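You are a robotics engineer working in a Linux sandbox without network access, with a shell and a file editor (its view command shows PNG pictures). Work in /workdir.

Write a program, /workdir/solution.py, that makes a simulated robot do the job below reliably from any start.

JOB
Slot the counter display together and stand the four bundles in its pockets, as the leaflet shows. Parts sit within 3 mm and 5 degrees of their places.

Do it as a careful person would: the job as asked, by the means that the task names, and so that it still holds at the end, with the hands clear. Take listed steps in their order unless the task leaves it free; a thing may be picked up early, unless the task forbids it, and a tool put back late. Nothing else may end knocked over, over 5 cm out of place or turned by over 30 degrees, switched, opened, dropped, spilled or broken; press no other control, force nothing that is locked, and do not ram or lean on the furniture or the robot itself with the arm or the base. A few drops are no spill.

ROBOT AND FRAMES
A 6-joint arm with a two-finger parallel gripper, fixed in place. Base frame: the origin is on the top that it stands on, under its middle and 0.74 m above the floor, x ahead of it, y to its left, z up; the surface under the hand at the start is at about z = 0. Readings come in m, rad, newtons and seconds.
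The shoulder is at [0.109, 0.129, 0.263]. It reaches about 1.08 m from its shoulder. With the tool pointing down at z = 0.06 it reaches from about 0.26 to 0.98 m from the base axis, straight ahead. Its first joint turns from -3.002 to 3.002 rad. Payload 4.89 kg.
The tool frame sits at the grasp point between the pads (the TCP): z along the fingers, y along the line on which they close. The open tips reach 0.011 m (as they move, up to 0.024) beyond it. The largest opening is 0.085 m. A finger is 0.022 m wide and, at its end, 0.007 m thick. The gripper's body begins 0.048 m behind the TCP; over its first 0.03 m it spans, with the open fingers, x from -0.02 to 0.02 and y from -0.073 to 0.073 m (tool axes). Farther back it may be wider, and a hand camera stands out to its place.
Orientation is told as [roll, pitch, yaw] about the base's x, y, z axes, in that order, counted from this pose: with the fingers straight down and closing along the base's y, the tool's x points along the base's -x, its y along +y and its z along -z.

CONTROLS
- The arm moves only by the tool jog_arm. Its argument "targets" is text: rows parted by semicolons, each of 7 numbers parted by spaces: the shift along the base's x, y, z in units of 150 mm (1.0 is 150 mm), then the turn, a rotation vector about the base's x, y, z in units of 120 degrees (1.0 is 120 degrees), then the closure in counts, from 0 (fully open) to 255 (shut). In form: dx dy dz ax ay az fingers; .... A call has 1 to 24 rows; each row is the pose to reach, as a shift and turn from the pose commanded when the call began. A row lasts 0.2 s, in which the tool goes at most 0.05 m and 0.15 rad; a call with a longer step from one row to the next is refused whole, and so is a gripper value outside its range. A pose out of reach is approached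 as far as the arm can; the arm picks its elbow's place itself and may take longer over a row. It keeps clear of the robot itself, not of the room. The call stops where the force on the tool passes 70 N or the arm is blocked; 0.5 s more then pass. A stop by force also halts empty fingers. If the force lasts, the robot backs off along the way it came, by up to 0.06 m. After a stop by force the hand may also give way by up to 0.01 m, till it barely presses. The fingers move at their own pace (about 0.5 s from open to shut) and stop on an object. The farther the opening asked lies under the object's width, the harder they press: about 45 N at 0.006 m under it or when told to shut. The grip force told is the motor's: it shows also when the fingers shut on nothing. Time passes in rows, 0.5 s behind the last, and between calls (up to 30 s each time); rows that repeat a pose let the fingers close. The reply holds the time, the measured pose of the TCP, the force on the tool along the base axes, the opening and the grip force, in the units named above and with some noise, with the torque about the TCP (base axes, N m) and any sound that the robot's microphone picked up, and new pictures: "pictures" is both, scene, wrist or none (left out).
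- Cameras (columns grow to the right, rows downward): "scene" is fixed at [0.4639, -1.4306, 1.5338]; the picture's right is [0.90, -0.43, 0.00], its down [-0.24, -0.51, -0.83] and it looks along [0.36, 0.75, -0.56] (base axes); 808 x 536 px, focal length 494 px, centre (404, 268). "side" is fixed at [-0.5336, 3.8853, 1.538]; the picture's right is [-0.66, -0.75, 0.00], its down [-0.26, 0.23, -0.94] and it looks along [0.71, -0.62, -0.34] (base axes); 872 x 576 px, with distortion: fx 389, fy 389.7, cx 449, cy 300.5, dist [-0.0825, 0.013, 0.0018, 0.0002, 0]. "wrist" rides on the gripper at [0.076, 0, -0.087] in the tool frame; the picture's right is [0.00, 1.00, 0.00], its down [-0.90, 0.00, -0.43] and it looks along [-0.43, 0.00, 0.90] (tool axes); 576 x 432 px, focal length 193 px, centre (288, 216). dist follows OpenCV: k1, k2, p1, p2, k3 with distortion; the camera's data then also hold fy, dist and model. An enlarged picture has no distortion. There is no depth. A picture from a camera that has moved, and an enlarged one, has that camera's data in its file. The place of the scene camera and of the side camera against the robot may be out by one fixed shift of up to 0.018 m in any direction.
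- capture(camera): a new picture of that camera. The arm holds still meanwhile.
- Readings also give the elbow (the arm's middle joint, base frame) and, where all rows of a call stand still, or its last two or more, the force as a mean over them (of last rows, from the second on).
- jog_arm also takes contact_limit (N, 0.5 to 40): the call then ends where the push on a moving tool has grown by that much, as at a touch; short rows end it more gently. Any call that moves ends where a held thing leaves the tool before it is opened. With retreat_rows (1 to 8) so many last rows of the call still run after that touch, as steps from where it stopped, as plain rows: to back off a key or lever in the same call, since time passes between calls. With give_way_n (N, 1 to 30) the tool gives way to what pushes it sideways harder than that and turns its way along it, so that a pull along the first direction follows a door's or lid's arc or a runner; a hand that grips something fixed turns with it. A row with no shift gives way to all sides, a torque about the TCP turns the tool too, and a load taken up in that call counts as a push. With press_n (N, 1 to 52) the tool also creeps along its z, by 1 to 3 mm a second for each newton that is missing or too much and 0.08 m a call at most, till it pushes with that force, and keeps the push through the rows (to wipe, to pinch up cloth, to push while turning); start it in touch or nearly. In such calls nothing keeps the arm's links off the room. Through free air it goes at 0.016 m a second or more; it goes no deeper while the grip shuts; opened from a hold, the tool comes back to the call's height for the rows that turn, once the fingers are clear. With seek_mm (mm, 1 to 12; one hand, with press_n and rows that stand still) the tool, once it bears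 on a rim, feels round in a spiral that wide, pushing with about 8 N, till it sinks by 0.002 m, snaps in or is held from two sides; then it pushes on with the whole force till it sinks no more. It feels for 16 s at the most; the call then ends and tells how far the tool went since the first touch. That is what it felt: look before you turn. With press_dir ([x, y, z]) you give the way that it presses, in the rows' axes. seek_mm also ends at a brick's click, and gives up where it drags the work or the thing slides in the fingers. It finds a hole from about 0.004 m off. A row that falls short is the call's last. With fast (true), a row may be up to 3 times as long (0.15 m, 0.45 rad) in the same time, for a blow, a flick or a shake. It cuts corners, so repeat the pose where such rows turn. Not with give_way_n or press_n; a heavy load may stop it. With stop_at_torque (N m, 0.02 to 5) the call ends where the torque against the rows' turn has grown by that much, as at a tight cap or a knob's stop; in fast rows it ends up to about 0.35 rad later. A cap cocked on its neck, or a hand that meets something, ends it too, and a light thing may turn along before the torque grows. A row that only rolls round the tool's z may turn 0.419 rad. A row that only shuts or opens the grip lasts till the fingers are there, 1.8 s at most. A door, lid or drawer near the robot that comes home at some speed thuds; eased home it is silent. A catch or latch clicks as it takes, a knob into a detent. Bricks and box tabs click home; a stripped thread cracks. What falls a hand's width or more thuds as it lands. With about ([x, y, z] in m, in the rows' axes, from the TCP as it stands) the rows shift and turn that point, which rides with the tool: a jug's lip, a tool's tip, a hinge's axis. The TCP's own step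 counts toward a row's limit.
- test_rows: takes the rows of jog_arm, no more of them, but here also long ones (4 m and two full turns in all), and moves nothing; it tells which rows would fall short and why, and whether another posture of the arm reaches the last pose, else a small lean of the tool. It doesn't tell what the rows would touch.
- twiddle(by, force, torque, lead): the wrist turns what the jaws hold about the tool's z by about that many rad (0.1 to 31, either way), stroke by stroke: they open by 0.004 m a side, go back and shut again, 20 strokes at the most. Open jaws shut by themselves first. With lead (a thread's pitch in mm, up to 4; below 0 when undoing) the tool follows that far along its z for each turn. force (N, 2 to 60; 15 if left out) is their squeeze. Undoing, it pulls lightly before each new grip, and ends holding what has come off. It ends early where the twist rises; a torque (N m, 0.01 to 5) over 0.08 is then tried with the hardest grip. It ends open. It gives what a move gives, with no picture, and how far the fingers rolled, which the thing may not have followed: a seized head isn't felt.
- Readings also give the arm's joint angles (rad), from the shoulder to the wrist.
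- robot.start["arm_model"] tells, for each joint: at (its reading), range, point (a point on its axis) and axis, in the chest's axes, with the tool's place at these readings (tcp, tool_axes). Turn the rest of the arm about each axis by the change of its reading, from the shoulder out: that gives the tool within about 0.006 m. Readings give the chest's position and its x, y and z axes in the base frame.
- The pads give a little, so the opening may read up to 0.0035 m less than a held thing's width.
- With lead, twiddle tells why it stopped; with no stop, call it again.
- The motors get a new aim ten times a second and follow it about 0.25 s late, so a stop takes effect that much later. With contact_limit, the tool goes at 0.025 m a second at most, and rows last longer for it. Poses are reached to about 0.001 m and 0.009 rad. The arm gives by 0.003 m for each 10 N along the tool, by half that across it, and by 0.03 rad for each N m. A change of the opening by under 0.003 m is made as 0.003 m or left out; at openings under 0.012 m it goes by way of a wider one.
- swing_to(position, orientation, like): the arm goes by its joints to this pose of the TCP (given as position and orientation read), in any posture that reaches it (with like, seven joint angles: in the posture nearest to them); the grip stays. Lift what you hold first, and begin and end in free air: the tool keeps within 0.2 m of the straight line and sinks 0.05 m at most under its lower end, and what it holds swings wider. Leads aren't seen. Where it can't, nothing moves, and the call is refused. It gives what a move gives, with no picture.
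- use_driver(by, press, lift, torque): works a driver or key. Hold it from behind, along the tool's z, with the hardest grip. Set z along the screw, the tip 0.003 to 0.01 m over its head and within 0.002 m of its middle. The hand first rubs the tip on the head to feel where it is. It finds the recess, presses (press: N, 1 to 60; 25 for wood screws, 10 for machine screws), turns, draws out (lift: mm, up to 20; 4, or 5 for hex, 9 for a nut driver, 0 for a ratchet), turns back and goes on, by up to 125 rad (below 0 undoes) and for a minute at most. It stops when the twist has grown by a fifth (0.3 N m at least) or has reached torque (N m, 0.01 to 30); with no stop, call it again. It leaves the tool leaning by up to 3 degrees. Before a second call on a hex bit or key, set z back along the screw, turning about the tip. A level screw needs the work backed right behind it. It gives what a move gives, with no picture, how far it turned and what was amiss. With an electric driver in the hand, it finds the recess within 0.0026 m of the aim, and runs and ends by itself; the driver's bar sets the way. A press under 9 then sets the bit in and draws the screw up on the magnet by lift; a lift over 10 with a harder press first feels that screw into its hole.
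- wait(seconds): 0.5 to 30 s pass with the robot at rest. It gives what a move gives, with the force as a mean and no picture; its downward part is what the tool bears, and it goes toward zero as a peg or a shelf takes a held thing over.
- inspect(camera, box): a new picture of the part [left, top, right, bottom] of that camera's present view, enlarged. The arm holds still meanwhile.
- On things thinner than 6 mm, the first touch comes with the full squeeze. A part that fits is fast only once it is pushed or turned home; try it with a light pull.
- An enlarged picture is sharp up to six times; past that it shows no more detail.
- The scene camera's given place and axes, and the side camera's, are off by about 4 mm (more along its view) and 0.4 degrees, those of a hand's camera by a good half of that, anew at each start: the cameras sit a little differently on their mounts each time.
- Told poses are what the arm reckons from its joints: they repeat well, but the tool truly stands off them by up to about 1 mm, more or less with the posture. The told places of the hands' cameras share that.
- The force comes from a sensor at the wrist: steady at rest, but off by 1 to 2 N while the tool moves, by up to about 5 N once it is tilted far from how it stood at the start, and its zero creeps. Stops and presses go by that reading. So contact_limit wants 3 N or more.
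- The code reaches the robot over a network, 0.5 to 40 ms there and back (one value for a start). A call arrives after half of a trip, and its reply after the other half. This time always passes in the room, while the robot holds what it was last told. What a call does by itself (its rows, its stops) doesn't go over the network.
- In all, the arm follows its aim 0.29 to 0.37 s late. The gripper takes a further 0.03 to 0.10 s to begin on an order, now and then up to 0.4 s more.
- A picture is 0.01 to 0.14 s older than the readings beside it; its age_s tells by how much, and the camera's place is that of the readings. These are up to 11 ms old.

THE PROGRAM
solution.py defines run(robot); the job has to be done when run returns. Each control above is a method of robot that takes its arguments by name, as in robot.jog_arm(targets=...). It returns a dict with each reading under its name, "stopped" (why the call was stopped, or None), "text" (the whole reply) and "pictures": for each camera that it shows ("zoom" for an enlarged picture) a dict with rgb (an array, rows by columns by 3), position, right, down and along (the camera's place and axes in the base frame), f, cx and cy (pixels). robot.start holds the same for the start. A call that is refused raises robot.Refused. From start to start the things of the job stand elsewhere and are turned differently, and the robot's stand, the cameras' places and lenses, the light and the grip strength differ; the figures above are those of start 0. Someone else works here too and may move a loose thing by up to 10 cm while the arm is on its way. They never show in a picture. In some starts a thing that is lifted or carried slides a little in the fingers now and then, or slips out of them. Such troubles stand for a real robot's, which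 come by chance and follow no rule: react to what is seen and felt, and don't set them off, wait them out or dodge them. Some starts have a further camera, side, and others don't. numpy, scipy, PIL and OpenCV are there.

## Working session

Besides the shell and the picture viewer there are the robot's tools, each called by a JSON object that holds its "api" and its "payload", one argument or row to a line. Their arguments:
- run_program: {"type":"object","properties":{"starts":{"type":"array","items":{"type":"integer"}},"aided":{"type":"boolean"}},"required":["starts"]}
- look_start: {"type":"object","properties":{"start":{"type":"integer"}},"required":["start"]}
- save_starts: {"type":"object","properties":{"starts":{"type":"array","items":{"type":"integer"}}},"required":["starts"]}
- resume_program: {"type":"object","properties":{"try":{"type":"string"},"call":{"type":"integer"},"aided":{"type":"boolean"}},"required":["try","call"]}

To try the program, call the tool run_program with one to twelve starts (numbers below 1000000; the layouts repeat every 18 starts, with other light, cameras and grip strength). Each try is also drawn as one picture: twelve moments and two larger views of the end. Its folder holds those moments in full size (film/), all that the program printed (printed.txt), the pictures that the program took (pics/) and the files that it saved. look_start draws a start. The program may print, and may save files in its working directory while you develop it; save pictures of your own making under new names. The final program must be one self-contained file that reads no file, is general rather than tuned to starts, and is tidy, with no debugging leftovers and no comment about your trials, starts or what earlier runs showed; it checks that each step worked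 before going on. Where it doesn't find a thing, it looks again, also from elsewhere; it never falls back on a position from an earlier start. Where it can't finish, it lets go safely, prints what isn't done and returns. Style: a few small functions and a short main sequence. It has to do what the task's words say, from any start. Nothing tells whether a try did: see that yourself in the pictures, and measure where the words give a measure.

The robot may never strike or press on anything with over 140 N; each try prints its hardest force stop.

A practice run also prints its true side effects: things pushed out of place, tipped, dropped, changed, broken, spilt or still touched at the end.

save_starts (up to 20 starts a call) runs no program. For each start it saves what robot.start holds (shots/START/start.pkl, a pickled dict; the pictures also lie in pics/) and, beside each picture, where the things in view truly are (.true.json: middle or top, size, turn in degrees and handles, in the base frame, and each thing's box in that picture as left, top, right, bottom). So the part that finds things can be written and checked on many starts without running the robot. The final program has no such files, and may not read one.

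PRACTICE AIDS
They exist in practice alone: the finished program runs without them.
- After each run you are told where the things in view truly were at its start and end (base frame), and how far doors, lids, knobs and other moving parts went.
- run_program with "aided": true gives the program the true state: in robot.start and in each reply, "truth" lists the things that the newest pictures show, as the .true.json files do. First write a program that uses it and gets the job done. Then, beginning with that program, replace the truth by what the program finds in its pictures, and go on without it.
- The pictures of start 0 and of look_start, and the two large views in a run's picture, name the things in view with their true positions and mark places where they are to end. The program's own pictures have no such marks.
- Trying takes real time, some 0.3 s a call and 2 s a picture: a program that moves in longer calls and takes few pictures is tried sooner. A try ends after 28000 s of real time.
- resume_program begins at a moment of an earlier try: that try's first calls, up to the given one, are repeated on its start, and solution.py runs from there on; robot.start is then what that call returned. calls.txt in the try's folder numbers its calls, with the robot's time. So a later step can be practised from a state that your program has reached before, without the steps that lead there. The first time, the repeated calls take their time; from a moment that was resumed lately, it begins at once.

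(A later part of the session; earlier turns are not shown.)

```bash
cd /workdir && wc -l src/*.py && cat src/a_geometry.py src/b_vision.py
```

```text
  239 src/a_geometry.py
  274 src/b_vision.py
  140 src/c_arm.py
  258 src/d_scene.py
  128 src/e_plan.py
  238 src/f_job.py
 1277 total
"""Slot the counter display together and stand the four bundles in its pockets.

The hand camera finds every thing by fitting a model of it to its pictures. Each part is
measured again in the fingers, lined up with the display, lowered by feel and checked.
Lengths are in metres, angles in radians, and poses are 4 x 4 matrices in the base frame.
"""
import itertools
from collections import namedtuple
from dataclasses import dataclass, field

import cv2
import numpy as np
from scipy import ndimage
from scipy.spatial import ConvexHull, KDTree
from scipy.spatial.transform import Rotation


class Trouble(Exception):
    """A step did not work."""


# ---------------------------------------------------------------- poses

def pose(x=0.0, y=0.0, z=0.0, rx=0.0, ry=0.0, rz=0.0):
    """The pose with this position and rotation vector."""
    T = np.eye(4)
    T[:3, :3] = cv2.Rodrigues(np.array([rx, ry, rz], float))[0]
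    T[:3, 3] = x, y, z
    return T


def offset(A, B):
    """Position and rotation vector of pose B in the frame of pose A."""
    T = inv(A) @ B
    return np.r_[T[:3, 3], Rotation.from_matrix(T[:3, :3]).as_rotvec()]


def apply(T, points):
    return np.asarray(points) @ T[:3, :3].T + T[:3, 3]


def raised(T, height):
    return pose(z=height) @ T


def footprint(T):
    """The level pose on the table under a pose."""
    return pose(*T[:2, 3], rz=np.arctan2(T[1, 0], T[0, 0]))


def wrap(angle):
    return (angle + np.pi) % (2 * np.pi) - np.pi


def lattice(*axes):
    """Every combination of the given values, one to a row."""
    return np.stack(np.meshgrid(*axes, indexing="ij"), -1).reshape(-1, len(axes)).astype(float)


def spread(half, count):
    return np.linspace(-half, half, count)


inv = np.linalg.inv
norm = np.linalg.norm


# ---------------------------------------------------------------- models of the things

@dataclass
class Shape:
    """Convex solids, points along the visible edges with their directions, and coloured points."""
    solids: list = field(default_factory=list)
    edges: np.ndarray = field(default_factory=lambda: np.zeros((0, 3)))
    tangents: np.ndarray = field(default_factory=lambda: np.zeros((0, 3)))
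    skin: np.ndarray = field(default_factory=lambda: np.zeros((0, 3)))
    colours: np.ndarray = field(default_factory=lambda: np.zeros(0, str))

    def __add__(self, other):
        return Shape(self.solids + other.solids, np.r_[self.edges, other.edges],
                     np.r_[self.tangents, other.tangents], np.r_[self.skin, other.skin],
                     np.concatenate([self.colours, other.colours]))

    def at(self, T):
        return Shape([planes @ inv(T) for planes in self.solids], apply(T, self.edges),
                     self.tangents @ T[:3, :3].T, apply(T, self.skin), self.colours)


def solid(corners):
    return Shape(solids=[np.unique(ConvexHull(corners).equations.round(7), axis=0)])


def paint(colour, points):
    return Shape(skin=np.array(points), colours=np.full(len(points), colour))


def lines(*chains, pitch=0.004):
    """Visible edges along chains of corners."""
    shape = Shape()
    for chain in chains:
        for a, b in itertools.pairwise(np.array(chain, float)):
            count = max(3, round(norm(b - a) / pitch))
            shape += Shape(edges=np.linspace(a, b, count + 2)[1:-1],
                           tangents=np.tile((b - a) / norm(b - a), (count, 1)))
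    return shape


def ring(x, y, z):
    return [(-x, -y, z), (x, -y, z), (x, y, z), (-x, y, z), (-x, -y, z)]


def block(x, y, height, pitch=0.004):
    """A box with half sides x and y that stands on the origin."""
    posts = [[(a, b, 0), (a, b, height)] for a in (-x, x) for b in (-y, y)]
    return (solid(lattice([-x, x], [-y, y], [0, height]))
            + lines(ring(x, y, 0), ring(x, y, height), *posts, pitch=pitch))


HALF, PRINT = 0.002, 0.00005                # half the thickness of a panel, and its printed facing
FLOOR, DECK = 0.010, 0.028                  # heights of a slot's floor and of the plinth's top
FIN_SLOTS = (-0.061, 0.0, 0.061)            # across the plinth
WALL_SLOTS = (-0.045, -0.011, 0.023, 0.049)  # along a fin, from its low end


def fin_top(x):
    return 0.088 + x / 2


def plinth_shape():
    return (block(0.09, 0.073, DECK).at(pose(y=-0.003)) + lines([(-0.09, -0.07, DECK), (0.09, -0.07, DECK)])
            + paint("blue", lattice([-0.08, -0.04, -0.02, 0.02, 0.04, 0.08], spread(0.06, 5), [DECK]))
            + paint("yellow", lattice(spread(0.08, 15), [-0.073], [DECK])))


def fin_shape():
    shape = solid([(x, y, z) for x in (-0.06, 0.06) for y in (-HALF, HALF) for z in (0, fin_top(x))])
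    ends = [-0.06] + [x + side for x in WALL_SLOTS for side in (-0.0048, 0.0048)] + [0.06]
    for a, b in zip(ends[::2], ends[1::2]):
        shape += lines([(x, y, fin_top(x)) for x, y in ((a, -HALF), (b, -HALF), (b, HALF), (a, HALF), (a, -HALF))])
    for x in (-0.06, 0.06):
        shape += lines([(x, -HALF, fin_top(x)), (x, -HALF, 0.004), (x, HALF, 0.004), (x, HALF, fin_top(x))])
    shape += lines(*[[(-0.06, y, z), (0.06, y, z)] for y in (-HALF, HALF) for z in (0.028, 0.033)], pitch=0.008)
    teeth = (-0.055, -0.028, 0.006, 0.036, 0.057)
    return shape + paint("card", [(x, y, fin_top(x) - drop) for x in teeth
                                  for y, drop in ((0, 0), (-HALF, 0.008), (HALF, 0.008), (-HALF, 0.02), (HALF, 0.02))])


def wall_shape(height, colour):
    ends = lines(*[[(x, -0.0014, z), (x, 0.0014, z)] for x in (-0.085, 0.085) for z in (0, height)], pitch=0.0003)
    return (block(0.085, HALF + PRINT, height) + ends + paint("card", lattice(spread(0.08, 17), [0], [height]))
            + paint(colour, lattice(spread(0.0665, 8), [-HALF, HALF], [height - 0.004, height - 0.02, 0.024])))


def bundle_shape(height, colour, band):
    levels = height * np.array([0.1, 0.22, 0.36, 0.94])     # clear of the band and the print
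    return (block(0.025, 0.013, height, 0.003) + lines(*[ring(0.025, 0.013, z) for z in band + spread(0.0112, 2)])
            + paint(colour, lattice(spread(0.02, 5), spread(0.008, 3), [height]))
            + paint(colour, lattice([-0.016, -0.012, 0.012, 0.016], [-0.013, 0.013], levels))
            + paint(colour, lattice([-0.025, 0.025], [-0.007, 0.007], levels)))


def stand_shape(x, y):
    return block(x, y, 0.026) + paint("brown", lattice(spread(x - 0.008, 5), spread(y - 0.008, 6), [0.026]))


SHEET = pose(0, -0.0965, 0.006, rx=np.pi / 3)   # the leaflet's face: origin at the middle of its foot
PLAN = SHEET @ pose(0.1005, 0.0445)             # the middle of its drawing "from above"
PLAN_SCALE = 0.47


def leaflet_shape():
    rows = [[(-0.201, y, 0), (0.201, y, 0)] for y in (0.007, 0.094, 0.182, 0.269)]
    columns = [[(x, y, 0), (x, 0.269, 0)] for x, y in zip(spread(0.201, 5), (0.007, 0.094, 0.007, 0.094, 0.007))]
    outline = np.array(ring(0.21, 0.15, 0)) + (0, 0.15, 0)
    face = (lines(outline, *rows, *columns, pitch=0.015)
            + paint("paper", lattice([-0.19, -0.16, -0.04, -0.01, 0.02, 0.17, 0.19], [0.02, 0.045, 0.07], [0]))
            + paint("paper", lattice([-0.193, -0.108, -0.008, 0.093, 0.193], [0.105, 0.14, 0.19], [0])))
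    plan = lines(ring(0.0423, 0.0343, 0)) + paint("navy", lattice([-0.036, -0.02, -0.01, 0.01, 0.02, 0.036],
                                                                  [-0.026, 0.018, 0.03], [0]))
    body = solid(np.r_[apply(SHEET, outline), lattice([-0.21, 0.21], [-0.0965, 0.0965], [0])])
    return body + face.at(SHEET) + plan.at(PLAN)


FINS = ("first fin", "second fin", "third fin")
WALLS = {"low wall": (0.050, "red"), "middle wall": (0.068, "teal"),
         "high wall": (0.086, "orange"), "header card": (0.110, "navy")}
BOOKMARKS = {"purple bookmarks": (0.115, "purple", 0.0693), "green bookmarks": (0.115, "green", 0.0693)}
TAGS = {"pink tags": (0.080, "pink", 0.0446), "yellow tags": (0.080, "yellow", 0.0446)}
BUNDLES = BOOKMARKS | TAGS
SLOTS = {name: lines(ring(0.0025, 0.0605, DECK)).at(pose(x)) for name, x in zip(FINS, FIN_SLOTS)}
SHAPES = {"plinth": plinth_shape(), "leaflet": leaflet_shape(),
          "fin stand": stand_shape(0.065, 0.07), "wall stand": stand_shape(0.095, 0.1),
          **{name: fin_shape() for name in FINS},
          **{name: wall_shape(*kind) for name, kind in WALLS.items()},
          **{name: bundle_shape(*kind) for name, kind in BUNDLES.items()}}


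def finger_reach(opening):
    """How far the finger tips stand beyond the TCP."""
    return np.sqrt(0.0575 ** 2 - (opening / 2 - 0.0057) ** 2) - 0.033


def hand_corners(opening):
    """The corners of the convex pieces of the gripper, in the tool frame."""
    y, tip = opening / 2, finger_reach(opening)
    pad = [(y, tip), (y + 0.007, tip), (y + 0.007, tip - 0.0375), (y, tip - 0.0375)]
    finger = [(y + 0.007, tip - 0.005), (y + 0.015, tip - 0.01), (y + 0.015, tip - 0.0375), (y + 0.007, tip - 0.0375)]
    knuckle = [(y + 0.001, tip - 0.0375), (y + 0.009, tip - 0.028), (y + 0.032, tip - 0.047),
               (y + 0.032, tip - 0.056), (0.068, -0.07), (0.068, -0.09), (0.03, -0.09)]
    link = [(y + 0.002, tip - 0.04), (y + 0.014, tip - 0.04), (0.03, -0.075), (0.005, -0.075)]
    pieces = [np.array([(x, side * a, b) for x in (-width, width) for a, b in outline])
              for outline, width in ((pad, 0.011), (finger, 0.011), (knuckle, 0.014), (link, 0.0185))
              for side in (-1, 1)]
    return pieces + [lattice([-0.03, 0.03], [-0.04, 0.04], [-0.07, -0.085]),
                     lattice([-0.038, 0.038], [-0.045, 0.045], [-0.085, -0.2])]


# The cameras on either side of the gripper, and the sensor behind them.
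WRIST = [np.vstack([lattice([-x, x], [-0.025, 0.025], [z]) for x, z in ((0.096, -0.076), (0.106, -0.1), (0.08, -0.16))]),
         lattice([-0.055, 0.055], [-0.055, 0.055], [-0.145, -0.2])]


def hidden(eye, points, solids, skin=0.0003):
    """Which points a solid covers, seen from the eye."""
    covered = np.zeros(len(points), bool)
    for planes in solids:
        a = planes[:, :3] @ eye + planes[:, 3] + skin
        b = points @ planes[:, :3].T + planes[:, 3] + skin
        cut = a / np.where(a == b, -1e-12, a - b)
        covered |= np.where(b < a, cut, 0).max(1, initial=0) < np.where(b < a, 1, cut).min(1, initial=1)
    return covered


def distance(points, solids):
    """A lower bound of each point's distance to the nearest solid; negative inside."""
    return np.min([(points @ planes[:, :3].T + planes[:, 3]).max(1) for planes in solids]
                  + [np.ones(len(points))], axis=0)


# ---------------------------------------------------------------- seeing

# Shades as log(red / green), log(blue / green) and log(green), less those of the table's wood.
PALETTE = {
    "wood": [(0, 0, 0), (0, 0, -0.35), (-0.02, 0.04, 0.15), (0.02, -0.08, -0.1)],
    "blue": [(-0.38, 0.58, -0.42), (-0.28, 0.48, -0.2), (-0.55, 0.7, -0.6)],
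    "purple": [(0.12, 0.5, -0.68), (0.03, 0.63, -0.1), (-0.02, 0.52, 0.1)],
    "green": [(-0.33, -0.27, -0.4), (-0.54, -0.15, 0.2), (-0.33, 0.0, 0.25)],
    "pink": [(0.2, 0.2, -0.35), (0.04, 0.36, 0.17), (0.12, 0.28, -0.1)],
    "yellow": [(0.03, -0.48, -0.2), (-0.09, -0.29, 0.3), (-0.14, -0.1, 0.35), (0.05, -0.8, -0.3)],
    "card": [(-0.08, 0.14, -0.15), (-0.07, 0.12, -0.45), (-0.07, 0.1, 0.2)],
    "paper": [(-0.13, 0.24, 0.2), (-0.13, 0.24, -0.05)],
    "navy": [(-0.25, 0.45, -0.9), (-0.4, 0.65, -1.2)],
    "orange": [(0.34, -0.48, -0.8), (0.4, -0.9, -0.6)],
    "red": [(0.67, 0.1, -1.4), (0.9, 0.15, -1.3)],
    "teal": [(-0.7, 0.18, -0.82), (-1.2, 0.2, -0.7)],
    "brown": [(0.06, 0.1, -0.45), (0.06, 0.1, -0.85), (0.22, -0.1, -0.9)],
    "grey": [(-0.14, 0.3, -0.85), (-0.1, 0.2, -1.7)],
    "other": [(-0.32, 0.14, -0.15), (0.6, 0.05, -0.7)],
}
ALIKE = {"card": ("card", "paper"), "paper": ("card", "paper"), "navy": ("navy", "grey", "blue"),
         "blue": ("blue", "navy")}


def shades(rgb):
    r, g, b = np.log(cv2.GaussianBlur(rgb.astype(np.float32), (0, 0), 0.8) + 4).transpose(2, 0, 1)
    return np.dstack([r - g, b - g, g])


def wood_shade(pictures):
    """The shade of the table: the commonest among the bright, warm pixels."""
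    pixels = np.concatenate([shades(rgb)[::4, ::4].reshape(-1, 3) for rgb in pictures])
    pixels = pixels[pixels[:, 2] > np.percentile(pixels[:, 2], 90) - 0.6]
    wood = np.median(pixels[pixels[:, 1] - pixels[:, 0] < np.percentile(pixels[:, 1] - pixels[:, 0], 30)], axis=0)
    for _ in range(5):
        wood = np.median(pixels[norm(pixels[:, :2] - wood[:2], axis=1) < 0.09], axis=0)
    return wood


class View:
    """One picture of the hand camera, with where it was taken from."""

    def __init__(self, picture, mount, wood, hand):
        self.rgb, self.f = picture["rgb"], picture["f"]
        self.centre = np.array([picture["cx"], picture["cy"]]) - 0.5
        self.size = np.array(self.rgb.shape[1::-1])
        self.camera = camera_pose(picture) @ mount
        self.wood, self.hand = wood, hand
        self.cache = {}

    def pixels(self, points, camera=None):
        local = apply(inv(self.camera if camera is None else camera), points)
        return self.centre + self.f * local[..., :2] / np.maximum(local[..., 2:], 0.005)

    def scale(self, point):
        """Pixels to the metre at a point."""
        return self.f / max(apply(inv(self.camera), point)[2], 0.05)

    def sees(self, points, solids=()):
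        """Which points lie in the picture, well clear of whatever might cover them."""
        uv = self.pixels(points)
        seen = ((uv > 4) & (uv < self.size - 5)).all(1)
        seen[seen] = ~hidden(self.camera[:3, 3], points[seen], self.hand, -0.002)
        for eye in apply(self.camera, [(-0.005, 0, 0), (0.005, 0, 0)]):
            seen[seen] = ~hidden(eye, points[seen], solids)
        return seen

    def normals(self, points, tangents):
        along = self.pixels(points + 0.0005 * tangents) - self.pixels(points)
        return along[..., ::-1] * (1, -1) / np.maximum(norm(along, axis=-1, keepdims=True), 1e-9)

    def layer(self, name, blur=0.0):
        """Where the picture has a colour or, for "edges", its edge directions as doubled angles.

        A blurred layer is kept at a smaller size.
        """
        blur = 0 if blur < 0.7 else 2 ** (round(2 * np.log2(blur)) / 2)
        if blur and (name, blur) not in self.cache:
            shrink = max(blur / 2, 1)
            small = cv2.resize(self.layer(name), (self.size / shrink).astype(int), interpolation=cv2.INTER_AREA)
            self.cache[name, blur] = cv2.GaussianBlur(small, (0, 0), blur / shrink)
        elif (name, blur) not in self.cache:
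            self.cache[name, blur] = self.compute(name)
        return self.cache[name, blur]

    def compute(self, name):
        if name == "tones":
            red, green, blue = cv2.GaussianBlur(self.rgb.astype(np.float32), (0, 0), 0.9).transpose(2, 0, 1)
            return np.dstack([(red + green + blue) / 3, red - green, (red + green) / 2 - blue])
        if name == "edges":
            dy, dx = np.gradient(self.layer("tones"), axis=(0, 1))
            xx, xy, yy = (dx * dx).sum(2), (dx * dy).sum(2), (dy * dy).sum(2)
            return np.dstack([xx - yy, 2 * xy]) / (xx + yy + 6 + 5 * np.median(xx + yy))[..., None]
        if name == "labels":
            shade = shades(self.rgb) - self.wood
            table = (norm(shade[..., :2], axis=2) < 0.07) & (shade[..., 2] > -0.7)
            if table.mean() > 0.1:
                shade -= np.median(shade[table], axis=0)
            shade = (shade * (1, 1, 0.3)).astype(np.float32)
            gaps = [np.min([tint @ tint / 2 - shade @ tint for tint in np.float32(np.array(tints) * (1, 1, 0.3))], 0)
                    for tints in PALETTE.values()]
            return np.argmin(gaps, axis=0).astype(np.uint8)
        wanted = [list(PALETTE).index(colour) for colour in ALIKE.get(name, (name,))]
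        return np.isin(self.layer("labels"), wanted).astype(np.float32)

    def read(self, name, uv, blur=0.0):
        """The values of a layer at rows of pixels."""
        layer = self.layer(name, blur)
        uv = np.float32((uv + 0.5) * (layer.shape[1::-1] / self.size) - 0.5)
        return cv2.remap(layer, uv, None, cv2.INTER_LINEAR, borderMode=cv2.BORDER_REPLICATE)

    def edge_gaps(self, uv, normals, reach):
        """The way along each normal to the likeliest edge within reach (pixels), and how clear it is."""
        steps = np.arange(-np.ceil(reach) - 2, np.ceil(reach) + 3)
        across = uv[:, None] + steps[:, None] * normals[:, None]
        along = normals[:, None, ::-1] * (1, -1)
        profile = np.mean([self.read("tones", across + k * along) for k in (-3, -1.5, 0, 1.5, 3)], axis=0)
        slope = norm(profile[:, 2:] - profile[:, :-2], axis=2) / 2
        left, middle, right = slope[:, :-2], slope[:, 1:-1], slope[:, 2:]
        gaps = steps[2:-2] + (right - left) / np.maximum(2 * (2 * middle - left - right), 1e-6)
        clear = (middle >= left) * (middle > right) * middle ** 2 / (middle ** 2 + 4)
        best = np.argmax(clear * np.sqrt(middle) * np.exp(-2 * (steps[2:-2] / reach) ** 2), axis=1)
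        rows = np.arange(len(uv))
        return np.clip(gaps[rows, best], -reach - 1, reach + 1), clear[rows, best]


def camera_pose(picture):
    axes = np.column_stack([picture["right"], picture["down"], picture["along"]])
    return pose(*picture["position"], *Rotation.from_matrix(axes).as_rotvec())


def match(views, shape, T, trials, blur, solids=()):
    """How well the shape's edges and colours agree with the pictures at each small offset from T."""
    trials = np.atleast_2d(trials)
    turns = T[:3, :3] @ Rotation.from_rotvec(trials[:, 3:]).as_matrix()
    turns, shifts = turns.transpose(0, 2, 1), apply(T, trials[:, :3])[:, None]
    placed = shape.at(T)
    solids = placed.solids + list(solids)
    total, count = np.zeros((2, len(trials))), np.full((2, 1), 1e-6)
    stride = 1 + len(shape.edges) // 400
    for view in views:
        size = min(blur * view.scale(placed.edges.mean(0)), 24)
        seen = stride * np.flatnonzero(view.sees(placed.edges[::stride], solids))
        if len(seen):
            points = shape.edges[seen] @ turns + shifts
            nx, ny = view.normals(placed.edges[seen], placed.tangents[seen]).T
            agreement = (view.read("edges", view.pixels(points), size) * np.c_[nx * nx - ny * ny, 2 * nx * ny]).sum(2)
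            total[0] += np.tanh(agreement * max(1.5, size * 0.8)).sum(1)
            count[0] += len(seen)
        seen = view.sees(placed.skin, solids)
        for colour in set(shape.colours[seen]):
            points = shape.skin[seen & (shape.colours == colour)] @ turns + shifts
            total[1] += view.read(colour, view.pixels(points), size).sum(1)
        count[1] += seen.sum()
    enough = 0.08 * min(len(views), 2) ** 2 * np.array([[len(shape.edges) / stride], [len(shape.skin)]])
    return total / np.maximum(count, enough)


def search(views, shape, T, span, blur, solids=(), levels=3):
    """Search ever finer grids of offsets up to span; gives the best score and pose."""
    for level in range(levels):
        trials = lattice(*[spread(half / 2.5 ** level, 7) if half else [0] for half in span])
        edges, colours = match(views, shape, T, trials, blur / 2.5 ** level, solids)
        scores = (2 * edges + colours) / 3
        T = T @ pose(*trials[scores.argmax()])
    return scores.max(), T


def fit(views, shape, T, slack, solids=(), reach=0.002, mount_slack=(0,) * 6):
    """Fit the shape's edges to a fraction of a pixel.

    slack tells how far each part of the pose may be out, mount_slack the same for the camera on
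    its mount. Gives the pose, the correction of the mount and the share of edges found in place.
    """
    slack = np.r_[slack, mount_slack]
    free = np.flatnonzero(slack)
    state, share = np.zeros(12), 0.0
    placed = shape.at(T)
    sights = [(view, view.sees(placed.edges, placed.solids + list(solids))) for view in views]
    sights = [(view, seen) for view, seen in sights if seen.any()]

    def project(view, seen, s):
        return view.pixels(apply(T @ pose(*s[:6]), shape.edges[seen]), view.camera @ pose(*s[6:]))

    for width in np.geomspace(reach, 0.0006, 7) if sights else ():
        slopes, gaps, clear, limits = [], [], [], []
        for view, seen in sights:
            uv, normals = project(view, seen, state), view.normals(placed.edges[seen], placed.tangents[seen])
            limit = max(width * view.scale(placed.edges[seen].mean(0)), 2.5)
            gap, clarity = view.edge_gaps(uv, normals, limit)
            slopes.append(np.array([((project(view, seen, state + step) - uv) * normals).sum(1)
                                    for step in np.diag(slack)[free] / 1000]).T * 1000)
            gaps, clear, limits = np.r_[gaps, gap], np.r_[clear, clarity], np.r_[limits, np.full(len(gap), limit)]
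        slopes, step = np.vstack(slopes), np.zeros(len(free))
        for _ in range(4):
            weighted = slopes.T * clear / (1 + (3 * (gaps - slopes @ step) / limits) ** 2) ** 2
            step = np.linalg.solve(weighted @ slopes + np.eye(len(free)), weighted @ gaps - state[free] / slack[free])
        state[free] += step * slack[free]
        share = np.mean((abs(gaps - slopes @ step) < 0.6 * limits) & (clear > 0.3))
    return T @ pose(*state[:6]), pose(*state[6:]), share


def best_fit(views, shape, T, starts, slack, solids):
    """Fit from these offsets, the likeliest first; a far one has to explain more edges than a near one."""
    def shown(T):
        placed = shape.at(T)
        return 1 + sum(view.sees(placed.edges, placed.solids + solids).sum() for view in views)

    costs = norm(starts * (5, 5, 1.5, 0.25, 0.25, 0.25), axis=1)
    best, expected = (-1.0, T, 0.0), 0.95 * shown(T)
    for k in np.argsort(costs):
        if best[0] > 0.96 - costs[k]:
            break
        found, _, share = fit(views, shape, T @ pose(*starts[k]), slack, solids, 0.0015)
        share *= min(shown(found) / expected, 1)
        best = max(best, (share - costs[k], found, share), key=lambda option: option[0])
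    return best[1:]


ON_TABLE = (0.01, 0.01, 0, 0, 0, 0.1)
ANYHOW = (0.004, 0.004, 0.004, 0.05, 0.05, 0.05)


def likely_spots(views, shape, colours, solids, last, count=5):
    """Places on the table over which all pictures show a patch of these colours of the shape's size."""
    cell = 0.008
    axis = np.arange(-1.2, 1.2, cell)
    radius = norm(shape.edges[:, :2], axis=1).max()
    heights = np.percentile(shape.skin[np.isin(shape.colours, colours), 2], [10, 50, 90])
    votes, looks = np.zeros((2, len(axis), len(axis)))
    for view, height in itertools.product(views, heights):
        points = lattice(axis, axis, [height]).reshape(len(axis), len(axis), 3)
        uv = view.pixels(points)
        seen = ((uv > 0) & (uv < view.size)).all(2)
        coloured = seen * sum(view.read(colour, uv, 1.5) for colour in colours)
        seen[coloured > 0.05] = view.sees(points[coloured > 0.05], solids)
        votes += seen * coloured
        looks += seen
    votes = (votes / (looks + 1)) ** (2 if radius < 0.05 else 1)
    blobs = ndimage.gaussian_filter(votes, 0.35 * radius / cell) - ndimage.gaussian_filter(votes, radius / cell)
    if last is not None:
        blobs *= np.hypot(axis[:, None] - last[0], axis - last[1]) < 0.35
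    peaks = np.argwhere((blobs == ndimage.maximum_filter(blobs, int(radius / cell) + 2)) & (blobs > 0.3 * blobs.max()))
    return axis[peaks[np.argsort(-blobs[tuple(peaks.T)])[:count]]]


def bare_table(views, points, solids=()):
    """The share of these points that the pictures show as table top."""
    values = [view.read("wood", view.pixels(points)[None])[0][view.sees(points, solids)] for view in views]
    return np.concatenate(values + [[0.0]]).mean()


def circle(x, y, radius):
    angles = np.radians(np.arange(0, 360, 15))
    return np.c_[x + radius * np.cos(angles), y + radius * np.sin(angles), 0 * angles]


def detect(views, shape, colours, solids, last):
    """The best score and pose of a shape that stands on the table: anywhere, or round where it was last."""
    radius = norm(shape.edges[:, :2], axis=1).max()
    span = 0.012 + 0.3 * radius
    found = [(0.0, np.eye(4))]
    for x, y in likely_spots(views, shape, colours, solids, last):
        if last is None and bare_table(views, circle(x, y, radius + 0.02), solids) < 0.2:
            continue
        rough = [search(views, shape, pose(x, y, rz=yaw), (span, span, 0, 0, 0, 0), span / 6, solids, 1)
                 for yaw in np.radians(np.arange(0, 360, 12))]
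        for _, T in sorted(rough, key=lambda result: -result[0])[:4]:
            score, T = search(views, shape, T, (span / 2, span / 2, 0, 0, 0, 0.2), span / 9, solids)
            if distance(apply(T, [shape.edges.mean(0)]), solids)[0] > 0.004:
                found.append((score, T))
    return max(found, key=lambda result: result[0])
```

```bash
cd /workdir && cat src/c_arm.py src/d_scene.py
```

```text
# ---------------------------------------------------------------- the arm

DOWN = pose(ry=np.pi)       # the tool's axes with the fingers straight down
WIDE = 0.085                # the largest opening
MAX_TURN = 1.93             # of the first joint, short of the robot's own body
MAX_TWIST = 2.85            # of the last joint, with a margin
MAX_LEAN = 1.1              # of the tool, from straight down
LINK_RADII = np.repeat([0.052, 0.042], [20, 27])

Posture = namedtuple("Posture", "spare turn twist links")


class Arm:
    """Moves the tool, works the fingers and takes pictures."""

    def __init__(self, robot):
        self.robot, self.readings = robot, robot.start
        self.opening = WIDE
        self.hold = 0.0     # the width of what the fingers hold
        self.lens = robot.start["pictures"]["wrist"]
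        self.bracket = inv(self.tool) @ camera_pose(self.lens)
        self.mount = np.eye(4)
        self.wood = wood_shade([self.lens["rgb"]])
        model = robot.start["arm_model"]
        point, axis, tcp = np.array(model["point"]), np.array(model["axis"]), np.array(model["tcp"])
        self.root = point[0] + robot.start["chest position"]
        self.upper, self.fore = (norm(np.cross(point[b] - point[a], axis[1])) for a, b in ((1, 3), (3, 4)))
        self.aside = (point[5] - point[0]) @ axis[1]
        self.neck, self.hand = abs((tcp - point[5]) @ axis[5:7].T)

    @property
    def tool(self):
        return pose(*self.readings["position"], *Rotation.from_euler("xyz", self.readings["orientation"]).as_rotvec()) @ DOWN

    def posture(self, T):
        """For a tool pose: the reach to spare, the first and the last joint's angle and points along the links."""
        centre = T[:3, 3] - self.hand * T[:3, 2] - self.root
        turn = np.arctan2(centre[1], centre[0]) - np.arcsin(min(self.aside / norm(centre[:2]), 1))
        left = np.array([-np.sin(turn), np.cos(turn), 0])
        ahead = np.cross(T[:3, 2], left) / norm(np.cross(T[:3, 2], left))
        wrist = centre - self.neck * ahead - self.aside * left
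        span = norm(wrist)
        along = min((span ** 2 + self.upper ** 2 - self.fore ** 2) / (2 * span), self.upper)
        elbow = (along * wrist + np.sqrt(self.upper ** 2 - along ** 2) * np.cross(wrist, left)) / span
        links = np.r_[np.linspace(0, elbow, 20) + self.aside * left, np.linspace(elbow, wrist, 20),
                      np.linspace(wrist - 0.025 * left, wrist + self.aside * left, 4),
                      [centre - (self.neck + 0.03) * ahead, centre, centre - 0.03 * T[:3, 2]]]
        twist = np.arctan2(T[:3, 1] @ ahead, -T[:3, 0] @ ahead)
        return Posture(self.upper + self.fore - 0.012 - span, turn, twist, links + self.root)

    def reaches(self, T):
        if T[2, 2] > -np.cos(MAX_LEAN):
            return False
        spare, turn, twist, links = self.posture(T)
        return spare >= 0 and abs(turn) < MAX_TURN and abs(twist) < MAX_TWIST and norm((links[-1] - self.root)[:2]) > 0.22

    def drawn_in(self, T):
        """The pose, moved toward the robot as far as its reach demands."""
        inward = (self.root - T[:3, 3])[:2]
        for _ in range(100):
            if self.posture(T).spare < 0:
                T = pose(*0.004 * inward / norm(inward)) @ T
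            else:
                break
        return T

    def line(self, A, B, step=0.035):
        """Poses from A to B, a row apart, turning the way that the last joint can."""
        yaw = np.arctan2(np.cross(A[:3, 1], B[:3, 1])[2], A[:2, 1] @ B[:2, 1])
        (ax, ay), (bx, by) = A[:2, 3] - self.root[:2], B[:2, 3] - self.root[:2]
        due = wrap(np.arctan2(by, bx) - np.arctan2(ay, ax)) - (self.posture(B).twist - self.posture(A).twist)
        yaw = due + wrap(yaw - due)
        lean = offset(pose(rz=yaw) @ A, B)[3:]
        count = int(max(norm(B[:3, 3] - A[:3, 3]) / step, (abs(yaw) + norm(lean)) / 0.14)) + 1
        path = []
        for share in np.linspace(0, 1, count + 1)[1:]:
            T = pose(rz=share * yaw) @ A @ pose(0, 0, 0, *share * lean)
            T[:3, 3] = A[:3, 3] + share * (B[:3, 3] - A[:3, 3])
            path.append(T)
        return path

    def jog(self, path, **options):
        """Go through the poses; tells whether nothing stopped the arm."""
        for first in range(0, len(path), 24):
            origin, poses = path[first - 1] if first else self.tool, path[first:first + 24]
            rows = [np.r_[(T[:3, 3] - origin[:3, 3]) / 0.15,
                          Rotation.from_matrix(T[:3, :3] @ origin[:3, :3].T).as_rotvec(degrees=True) / 120]
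                    for T in poses]
            closure = round(255 * (1 - self.opening / WIDE))
            text = "; ".join(" ".join(f"{value:.6f}" for value in row) + f" {closure}" for row in rows)
            try:
                self.note(self.robot.jog_arm(targets=text, **options))
            except self.robot.Refused as refusal:
                raise Trouble(f"a move was refused ({refusal})") from refusal
            short = "out of reach" in self.readings["text"] and norm((self.tool - poses[-1])[:, 3]) > 0.004
            if self.readings["stopped"] or short:
                return False
        return True

    def note(self, readings):
        self.readings = readings
        if self.hold and not self.grips(self.hold):
            self.hold = 0.0
            raise Trouble("the part slipped out of the fingers")

    def grips(self, width):
        return max(width - 0.0045, 0.001) < self.readings["opening"] < width + 0.003

    def move(self, T, step=0.035, **options):
        return self.jog(self.line(self.tool, T, step), **options)

    def rise(self, height, step=0.02, **options):
        return self.jog([self.drawn_in(T) if height > 0.03 else T
                         for T in self.line(self.tool, raised(self.tool, height), step)], **options)

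    def fingers(self, opening):
        if opening != self.opening:
            self.opening, self.hold = opening, 0.0
            self.jog([self.tool] * 3)

    def rest(self):
        self.note(self.robot.wait(seconds=0.5))

    def view(self, box):
        """An enlarged picture of this part of the hand camera's field."""
        picture = self.robot.inspect(camera="wrist", box=[int(side) for side in box])["pictures"]["zoom"]
        hand = [solid(apply(self.tool, piece)).solids[0] for piece in hand_corners(self.readings["opening"])]
        return View(picture, self.mount, self.wood, hand)

    def look(self, points, strips=1):
        """Pictures that together frame these points, as far as the gripper leaves the field free."""
        wide = View(self.lens, self.mount, self.wood, [])
        uv = wide.pixels(points, self.tool @ self.bracket @ self.mount)
        limit, least = wide.size * (1, 0.8), wide.size / 12
        low, high = np.clip([uv.min(0) - 8, uv.max(0) + 8], 0, limit)
        half = np.maximum((high - low) / (2, 2 * strips), least)
        middles = [np.clip(low + (high - low) * (0.5, (k + 0.5) / strips), half, limit - half) for k in range(strips)]
        return [self.view([*(middle - half), *(middle + half)]) for middle in middles]


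# ---------------------------------------------------------------- what stands where

TELLTALES = {"leaflet": ["paper"], "plinth": ["blue"], "wall stand": ["brown", "red", "teal", "orange"],
             "fin stand": ["brown", "card"], **{name: [colour] for name, (_, colour, _) in BUNDLES.items()}}


class Scene:
    """The things on the table: each has a pose on the table or on whatever carries it."""

    def __init__(self, arm):
        self.arm = arm
        self.places = {name: ("fin stand", pose(0, y, FLOOR)) for name, y in zip(FINS, spread(0.045, 3))}
        self.places |= {name: ("wall stand", pose(0, y, FLOOR)) for name, y in zip(WALLS, spread(0.075, 4))}
        self.overview = []
        self.upset = False      # whether something has fallen
        self.just_found = None

    def pose(self, name):
        if name in ("table", "hand", "unknown"):
            return self.arm.tool if name == "hand" else np.eye(4)
        carrier, T = self.places[name]
        return self.pose(carrier) @ T

    def carrier(self, name):
        return self.places[name][0] if name in self.places else None

    def set(self, name, T, carrier="table"):
        self.places[name] = carrier, inv(self.pose(carrier)) @ T

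    def lose(self, name):
        """Keep only where a part was last seen."""
        self.places[name] = "unknown", self.pose(name)

    def shape(self, name, without=None):
        """A thing with all that it carries, in its own frame."""
        return sum((self.shape(part, without).at(T) for part, (carrier, T) in self.places.items()
                    if carrier == name and part != without), SHAPES.get(name, Shape()))

    def model(self, name):
        """The shape by which a thing is measured. Parts on the plinth may lean, so they only count as cover."""
        if name != "plinth":
            return self.shape(name)
        empty = [slot for fin, slot in SLOTS.items() if self.carrier(fin) != name]
        return sum(empty, SHAPES[name] + Shape(self.shape(name).solids))

    def solids(self, without=None):
        """All that stands on the table or hangs in the fingers."""
        return self.shape("table", without).solids + self.shape("hand", without).at(self.arm.tool).solids

    def look(self, name, strips=1):
        return self.arm.look(self.shape(name).at(self.pose(name)).edges, strips)

    def clearance(self, path, opening, without=None, load=None):
        """The least gap that the arm, the hand and its load keep from the things along a path."""
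        things = self.shape("table", without)
        pieces = hand_corners(opening) + WRIST
        hand = sum(map(solid, pieces), load or Shape())
        corners = np.vstack(pieces + [hand.edges[::3]])
        gaps, tree = [1.0], KDTree(things.edges)
        for T in path:
            links = self.arm.posture(T).links
            near = apply(inv(T), things.edges[norm(things.edges - T[:3, 3], axis=1) < 0.22])
            gaps += [distance(near, hand.solids).min(initial=1), distance(apply(T, corners), things.solids).min(),
                     min(np.minimum(tree.query(links)[0], links[:, 2] - 0.015) - LINK_RADII), apply(T, corners)[:, 2].min() + 0.002]
        return min(gaps)


def travel(scene, goal):
    """Take the tool to a pose, passing above everything on the way."""
    arm, start = scene.arm, scene.arm.tool
    lowest = 0.19 if norm(goal[:2, 3] - start[:2, 3]) > 0.03 else 0.0
    for height in np.arange(max(start[2, 3], goal[2, 3], lowest), 0.65, 0.02):
        up, over = (raised(T, height - T[2, 3]) for T in (start, goal))
        across = [arm.drawn_in(T) for T in arm.line(up, over)]
        if scene.clearance([up] + across, arm.readings["opening"], load=scene.shape("hand")) > 0.018:
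            break
    ends = [[arm.drawn_in(T) for T in arm.line(A, B, 0.025)] for A, B in ((start, up), (over, goal))]
    if not arm.jog(ends[0] + across + ends[1]):
        raise Trouble("the arm was stopped on its way")
    arm.rest()


def bearing_of(scene, T):
    x, y = T[:2, 3] - scene.arm.root[:2]
    return np.arctan2(y, x)


def survey(scene, bearing, stations):
    """Add wide pictures to the overview, from high stations given by their turn from a bearing and their radius."""
    arm = scene.arm
    height, width = arm.lens["rgb"].shape[:2]
    for turn, radius in stations:
        angle = np.clip(np.clip(bearing, -1.1, 1.1) + turn, -1.45, 1.45)
        travel(scene, pose(*arm.root[:2], rz=angle) @ pose(radius, 0, 0.5, ry=-0.12) @ DOWN)
        view = arm.view([0.2 * width, 0, 0.8 * width, 0.6 * height])
        view.hand += scene.shape("hand").at(arm.tool).solids
        scene.overview.append(view)
    arm.wood = wood_shade([view.rgb for view in scene.overview])


def lying(name, pitch=0.0, roll=0.0):
    """The pose of a bundle that has fallen over, with its middle over the origin and its lowest corner on the table."""
    T = pose(rx=np.pi / 2 - pitch) @ pose(z=-BUNDLES[name][0] / 2, rz=roll)
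    return raised(T, -apply(T, SHAPES[name].edges)[:, 2].min())


def upturned(name):
    return pose(z=BUNDLES[name][0], rx=np.pi)


def measure(scene, name, views, T, reach):
    """Fit a thing that stands on the table or has fallen anyhow; gives its pose and the share of its edges found."""
    T, slack = (footprint(T), ON_TABLE) if T[2, 2] > 0.99 and T[2, 3] < 0.006 else (T, ANYHOW)
    T, _, share = fit(views, scene.model(name), T, slack, scene.solids(name), reach)
    return T, share


def sightings(scene, name):
    """Scores and poses at which a thing may show in the overview, best first.

    After a fall a bundle may stand, lie or lean, on the table or on top of something else.
    """
    def seen(rest):
        score, T = detect(scene.overview, scene.shape(name).at(rest), TELLTALES[name], scene.solids(name), last)
        return score, T @ rest

    last = scene.pose(name)[:2, 3] if scene.just_found == name else None
    if name not in BUNDLES or not scene.upset:
        return [seen(np.eye(4))]
    flat = [np.eye(4), upturned(name), lying(name), lying(name, roll=np.pi / 2)]
    levels = {level: [seen(raised(rest, level)) for rest in flat] for level in np.arange(0, 0.14, 0.026)}
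    level = max(levels, key=lambda level: max(score for score, _ in levels[level]))
    slants = np.r_[lattice([-1.2, -0.9, -0.6, -0.3, 0.3, 0.6, 0.9, 1.2], [0, np.pi / 2]), lattice([0], spread(1.2, 4))]
    leaning = [seen(raised(lying(name, *slant), max(level - 0.026, 0))) for slant in slants]
    found = [search(scene.overview, SHAPES[name], T, (0.006,) * 3 + (0,) * 3, 0.0015, scene.solids(name), 2)
             for score, T in sum(levels.values(), leaning) if score > 0.3]
    return sorted(found, key=lambda result: -result[0])


def identify(scene, name):
    """Find a thing in the overview; tells whether it shows there."""
    for view in scene.overview:
        view.wood, view.cache = scene.arm.wood, {}
    best = 0.0
    for score, T in sightings(scene, name)[:10]:
        T, share = measure(scene, name, scene.overview, T, 0.004)
        if score > 0.52 and share > 0.6 and score + share > best:
            best = score + share
            scene.set(name, T)
    return best > 0


def find(scene, names, bearing):
    """Find these things, looking from ever more stations round a bearing until all are found."""
    rounds = [[(0.3, 0.58), (0.0, 0.66), (-0.3, 0.58)], [(-0.6, 0.42), (0.0, 0.36), (0.6, 0.42)],
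              [(0.8, 0.62), (0.4, 0.7), (-0.4, 0.7), (-0.8, 0.62)], [(turn, 0.52) for turn in (-1.7, -1.2, 1.2, 1.7)]]
    for stations in rounds:
        survey(scene, bearing, stations)
        names = [name for name in names if not identify(scene, name)]
        if not names:
            return
    raise Trouble("not found: " + ", ".join(names))


def look_for(scene, name):
    """Find a thing anew, beginning round where it was last seen."""
    scene.overview, scene.just_found = [], name
    find(scene, [name], bearing_of(scene, scene.pose(name)))


def find_fallen(scene, name):
    """Find a bundle that has fallen, and any other that it has knocked over."""
    scene.upset = True
    look_for(scene, name)
    for other in BUNDLES:
        if other != name and scene.carrier(other) == "table":
            if measure(scene, other, scene.overview, scene.pose(other), 0.004)[1] < 0.7:
                identify(scene, other)


def confirm(scene, name, views):
    """Measure a thing on the table from near and tell whether it is where it was; if not, find it again."""
    def seen(T):
        rest = inv(footprint(T)) @ T
        score, T = search(views, shape.at(rest), footprint(T), (0.009, 0.009, 0, 0, 0, 0.12), 0.0015, scene.solids(name))
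        T, share = measure(scene, name, views, T @ rest, 0.002)
        return score + share, T

    before, shape = scene.pose(name), scene.model(name)
    ways_up = [before, before @ upturned(name)] if name in BUNDLES and scene.upset else [before]
    quality, T = max(map(seen, ways_up), key=lambda result: result[0])
    shift = norm(apply(T, shape.edges) - apply(before, shape.edges), axis=1).mean()
    least, leeway = (1.4, np.inf) if name in BUNDLES else (1.0, 0.007) if scene.just_found == name else (1.3, 0.003)
    if quality < least or shift > leeway:
        look_for(scene, name)
        return False
    scene.set(name, T)
    scene.just_found = None
    return shift < 0.007


def correct_mount(scene, views, correction):
    scene.arm.mount = scene.arm.mount @ correction
    for view in views + scene.overview:
        view.camera = view.camera @ correction


def calibrate(scene):
    """Work out how the camera sits on the hand from views of the plinth from all sides."""
    arm, shape = scene.arm, scene.model("plinth")
    for _ in range(3):
        T, others, views = scene.pose("plinth"), scene.solids("plinth"), []
        stations = filter(arm.reaches, [T @ pose(rz=k * np.pi / 2 + 0.2) @ pose(0.01, 0, 0.17) @ DOWN for k in range(4)])
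        stations = sorted(stations, key=lambda station: arm.posture(station).twist)
        for station in stations + [raised(stations[-1], 0.15)]:
            travel(scene, station)
            views += scene.look("plinth")
        places = [search([view], shape, T, (0.024, 0.024, 0.009, 0, 0, 0), 0.004, others)[1][:3, 3] for view in views]
        terms = np.vstack([np.c_[np.eye(3, 2), -view.camera[:3, :3]] for view in views])
        (x, y, *shift), misfit = np.linalg.lstsq(terms, np.ravel(places), rcond=None)[:2]
        if misfit.sum() < 0.01 ** 2:
            T[:2, 3] = x, y
            correct_mount(scene, views, pose(*shift))
            T, correction, share = fit(views, shape, T, ON_TABLE, others, 0.002, (0.003,) * 3 + (0.005,) * 3)
            if share > 0.85:
                correct_mount(scene, views, correction)
                return scene.set("plinth", T)
        scene.overview = []
        find(scene, ["plinth"], bearing_of(scene, T))
    raise Trouble("the hand camera could not be calibrated")


def explore(scene):
    """Find the leaflet and the plinth, calibrate the camera on the plinth, then find the other things."""
    bearing = bearing_of(scene, scene.arm.tool)
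    survey(scene, bearing, [(-0.3, 0.4), (0.3, 0.4)])
    find(scene, ["leaflet", "plinth"], bearing)
    calibrate(scene)
    bearing = bearing_of(scene, scene.pose("plinth"))
    survey(scene, bearing, [(-0.5, 0.62)])
    find(scene, list(TELLTALES), bearing)


def read_leaflet(scene):
    """Each part's pose on the plinth, in the leaflet's order; its plan gives the bundles' pockets."""
    goals = {name: pose(x, 0, FLOOR, rz=np.pi / 2) for name, x in zip(FINS, FIN_SLOTS)}
    goals |= {name: pose(0, y, DECK) for name, y in reversed(list(zip(WALLS, WALL_SLOTS[:3])))}
    plan = scene.pose("leaflet") @ PLAN
    for names, y in ((list(BOOKMARKS), 0.006), (list(TAGS), -0.028)):
        def shown(name, x):
            patch = apply(plan, PLAN_SCALE * lattice(x + spread(0.016, 5), y + 0.003 + spread(0.006, 3), [0]))
            return sum(view.read(BUNDLES[name][1], view.pixels(patch)[None])[0] @ view.sees(patch)
                       for view in scene.overview)
        x = max((0.0305, -0.0305), key=lambda x: shown(names[0], x) + shown(names[1], -x))
        goals |= {names[0]: pose(x, y, DECK), names[1]: pose(-x, y, DECK)}
    return goals | {"header card": pose(0, WALL_SLOTS[3], 0.08)}
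```

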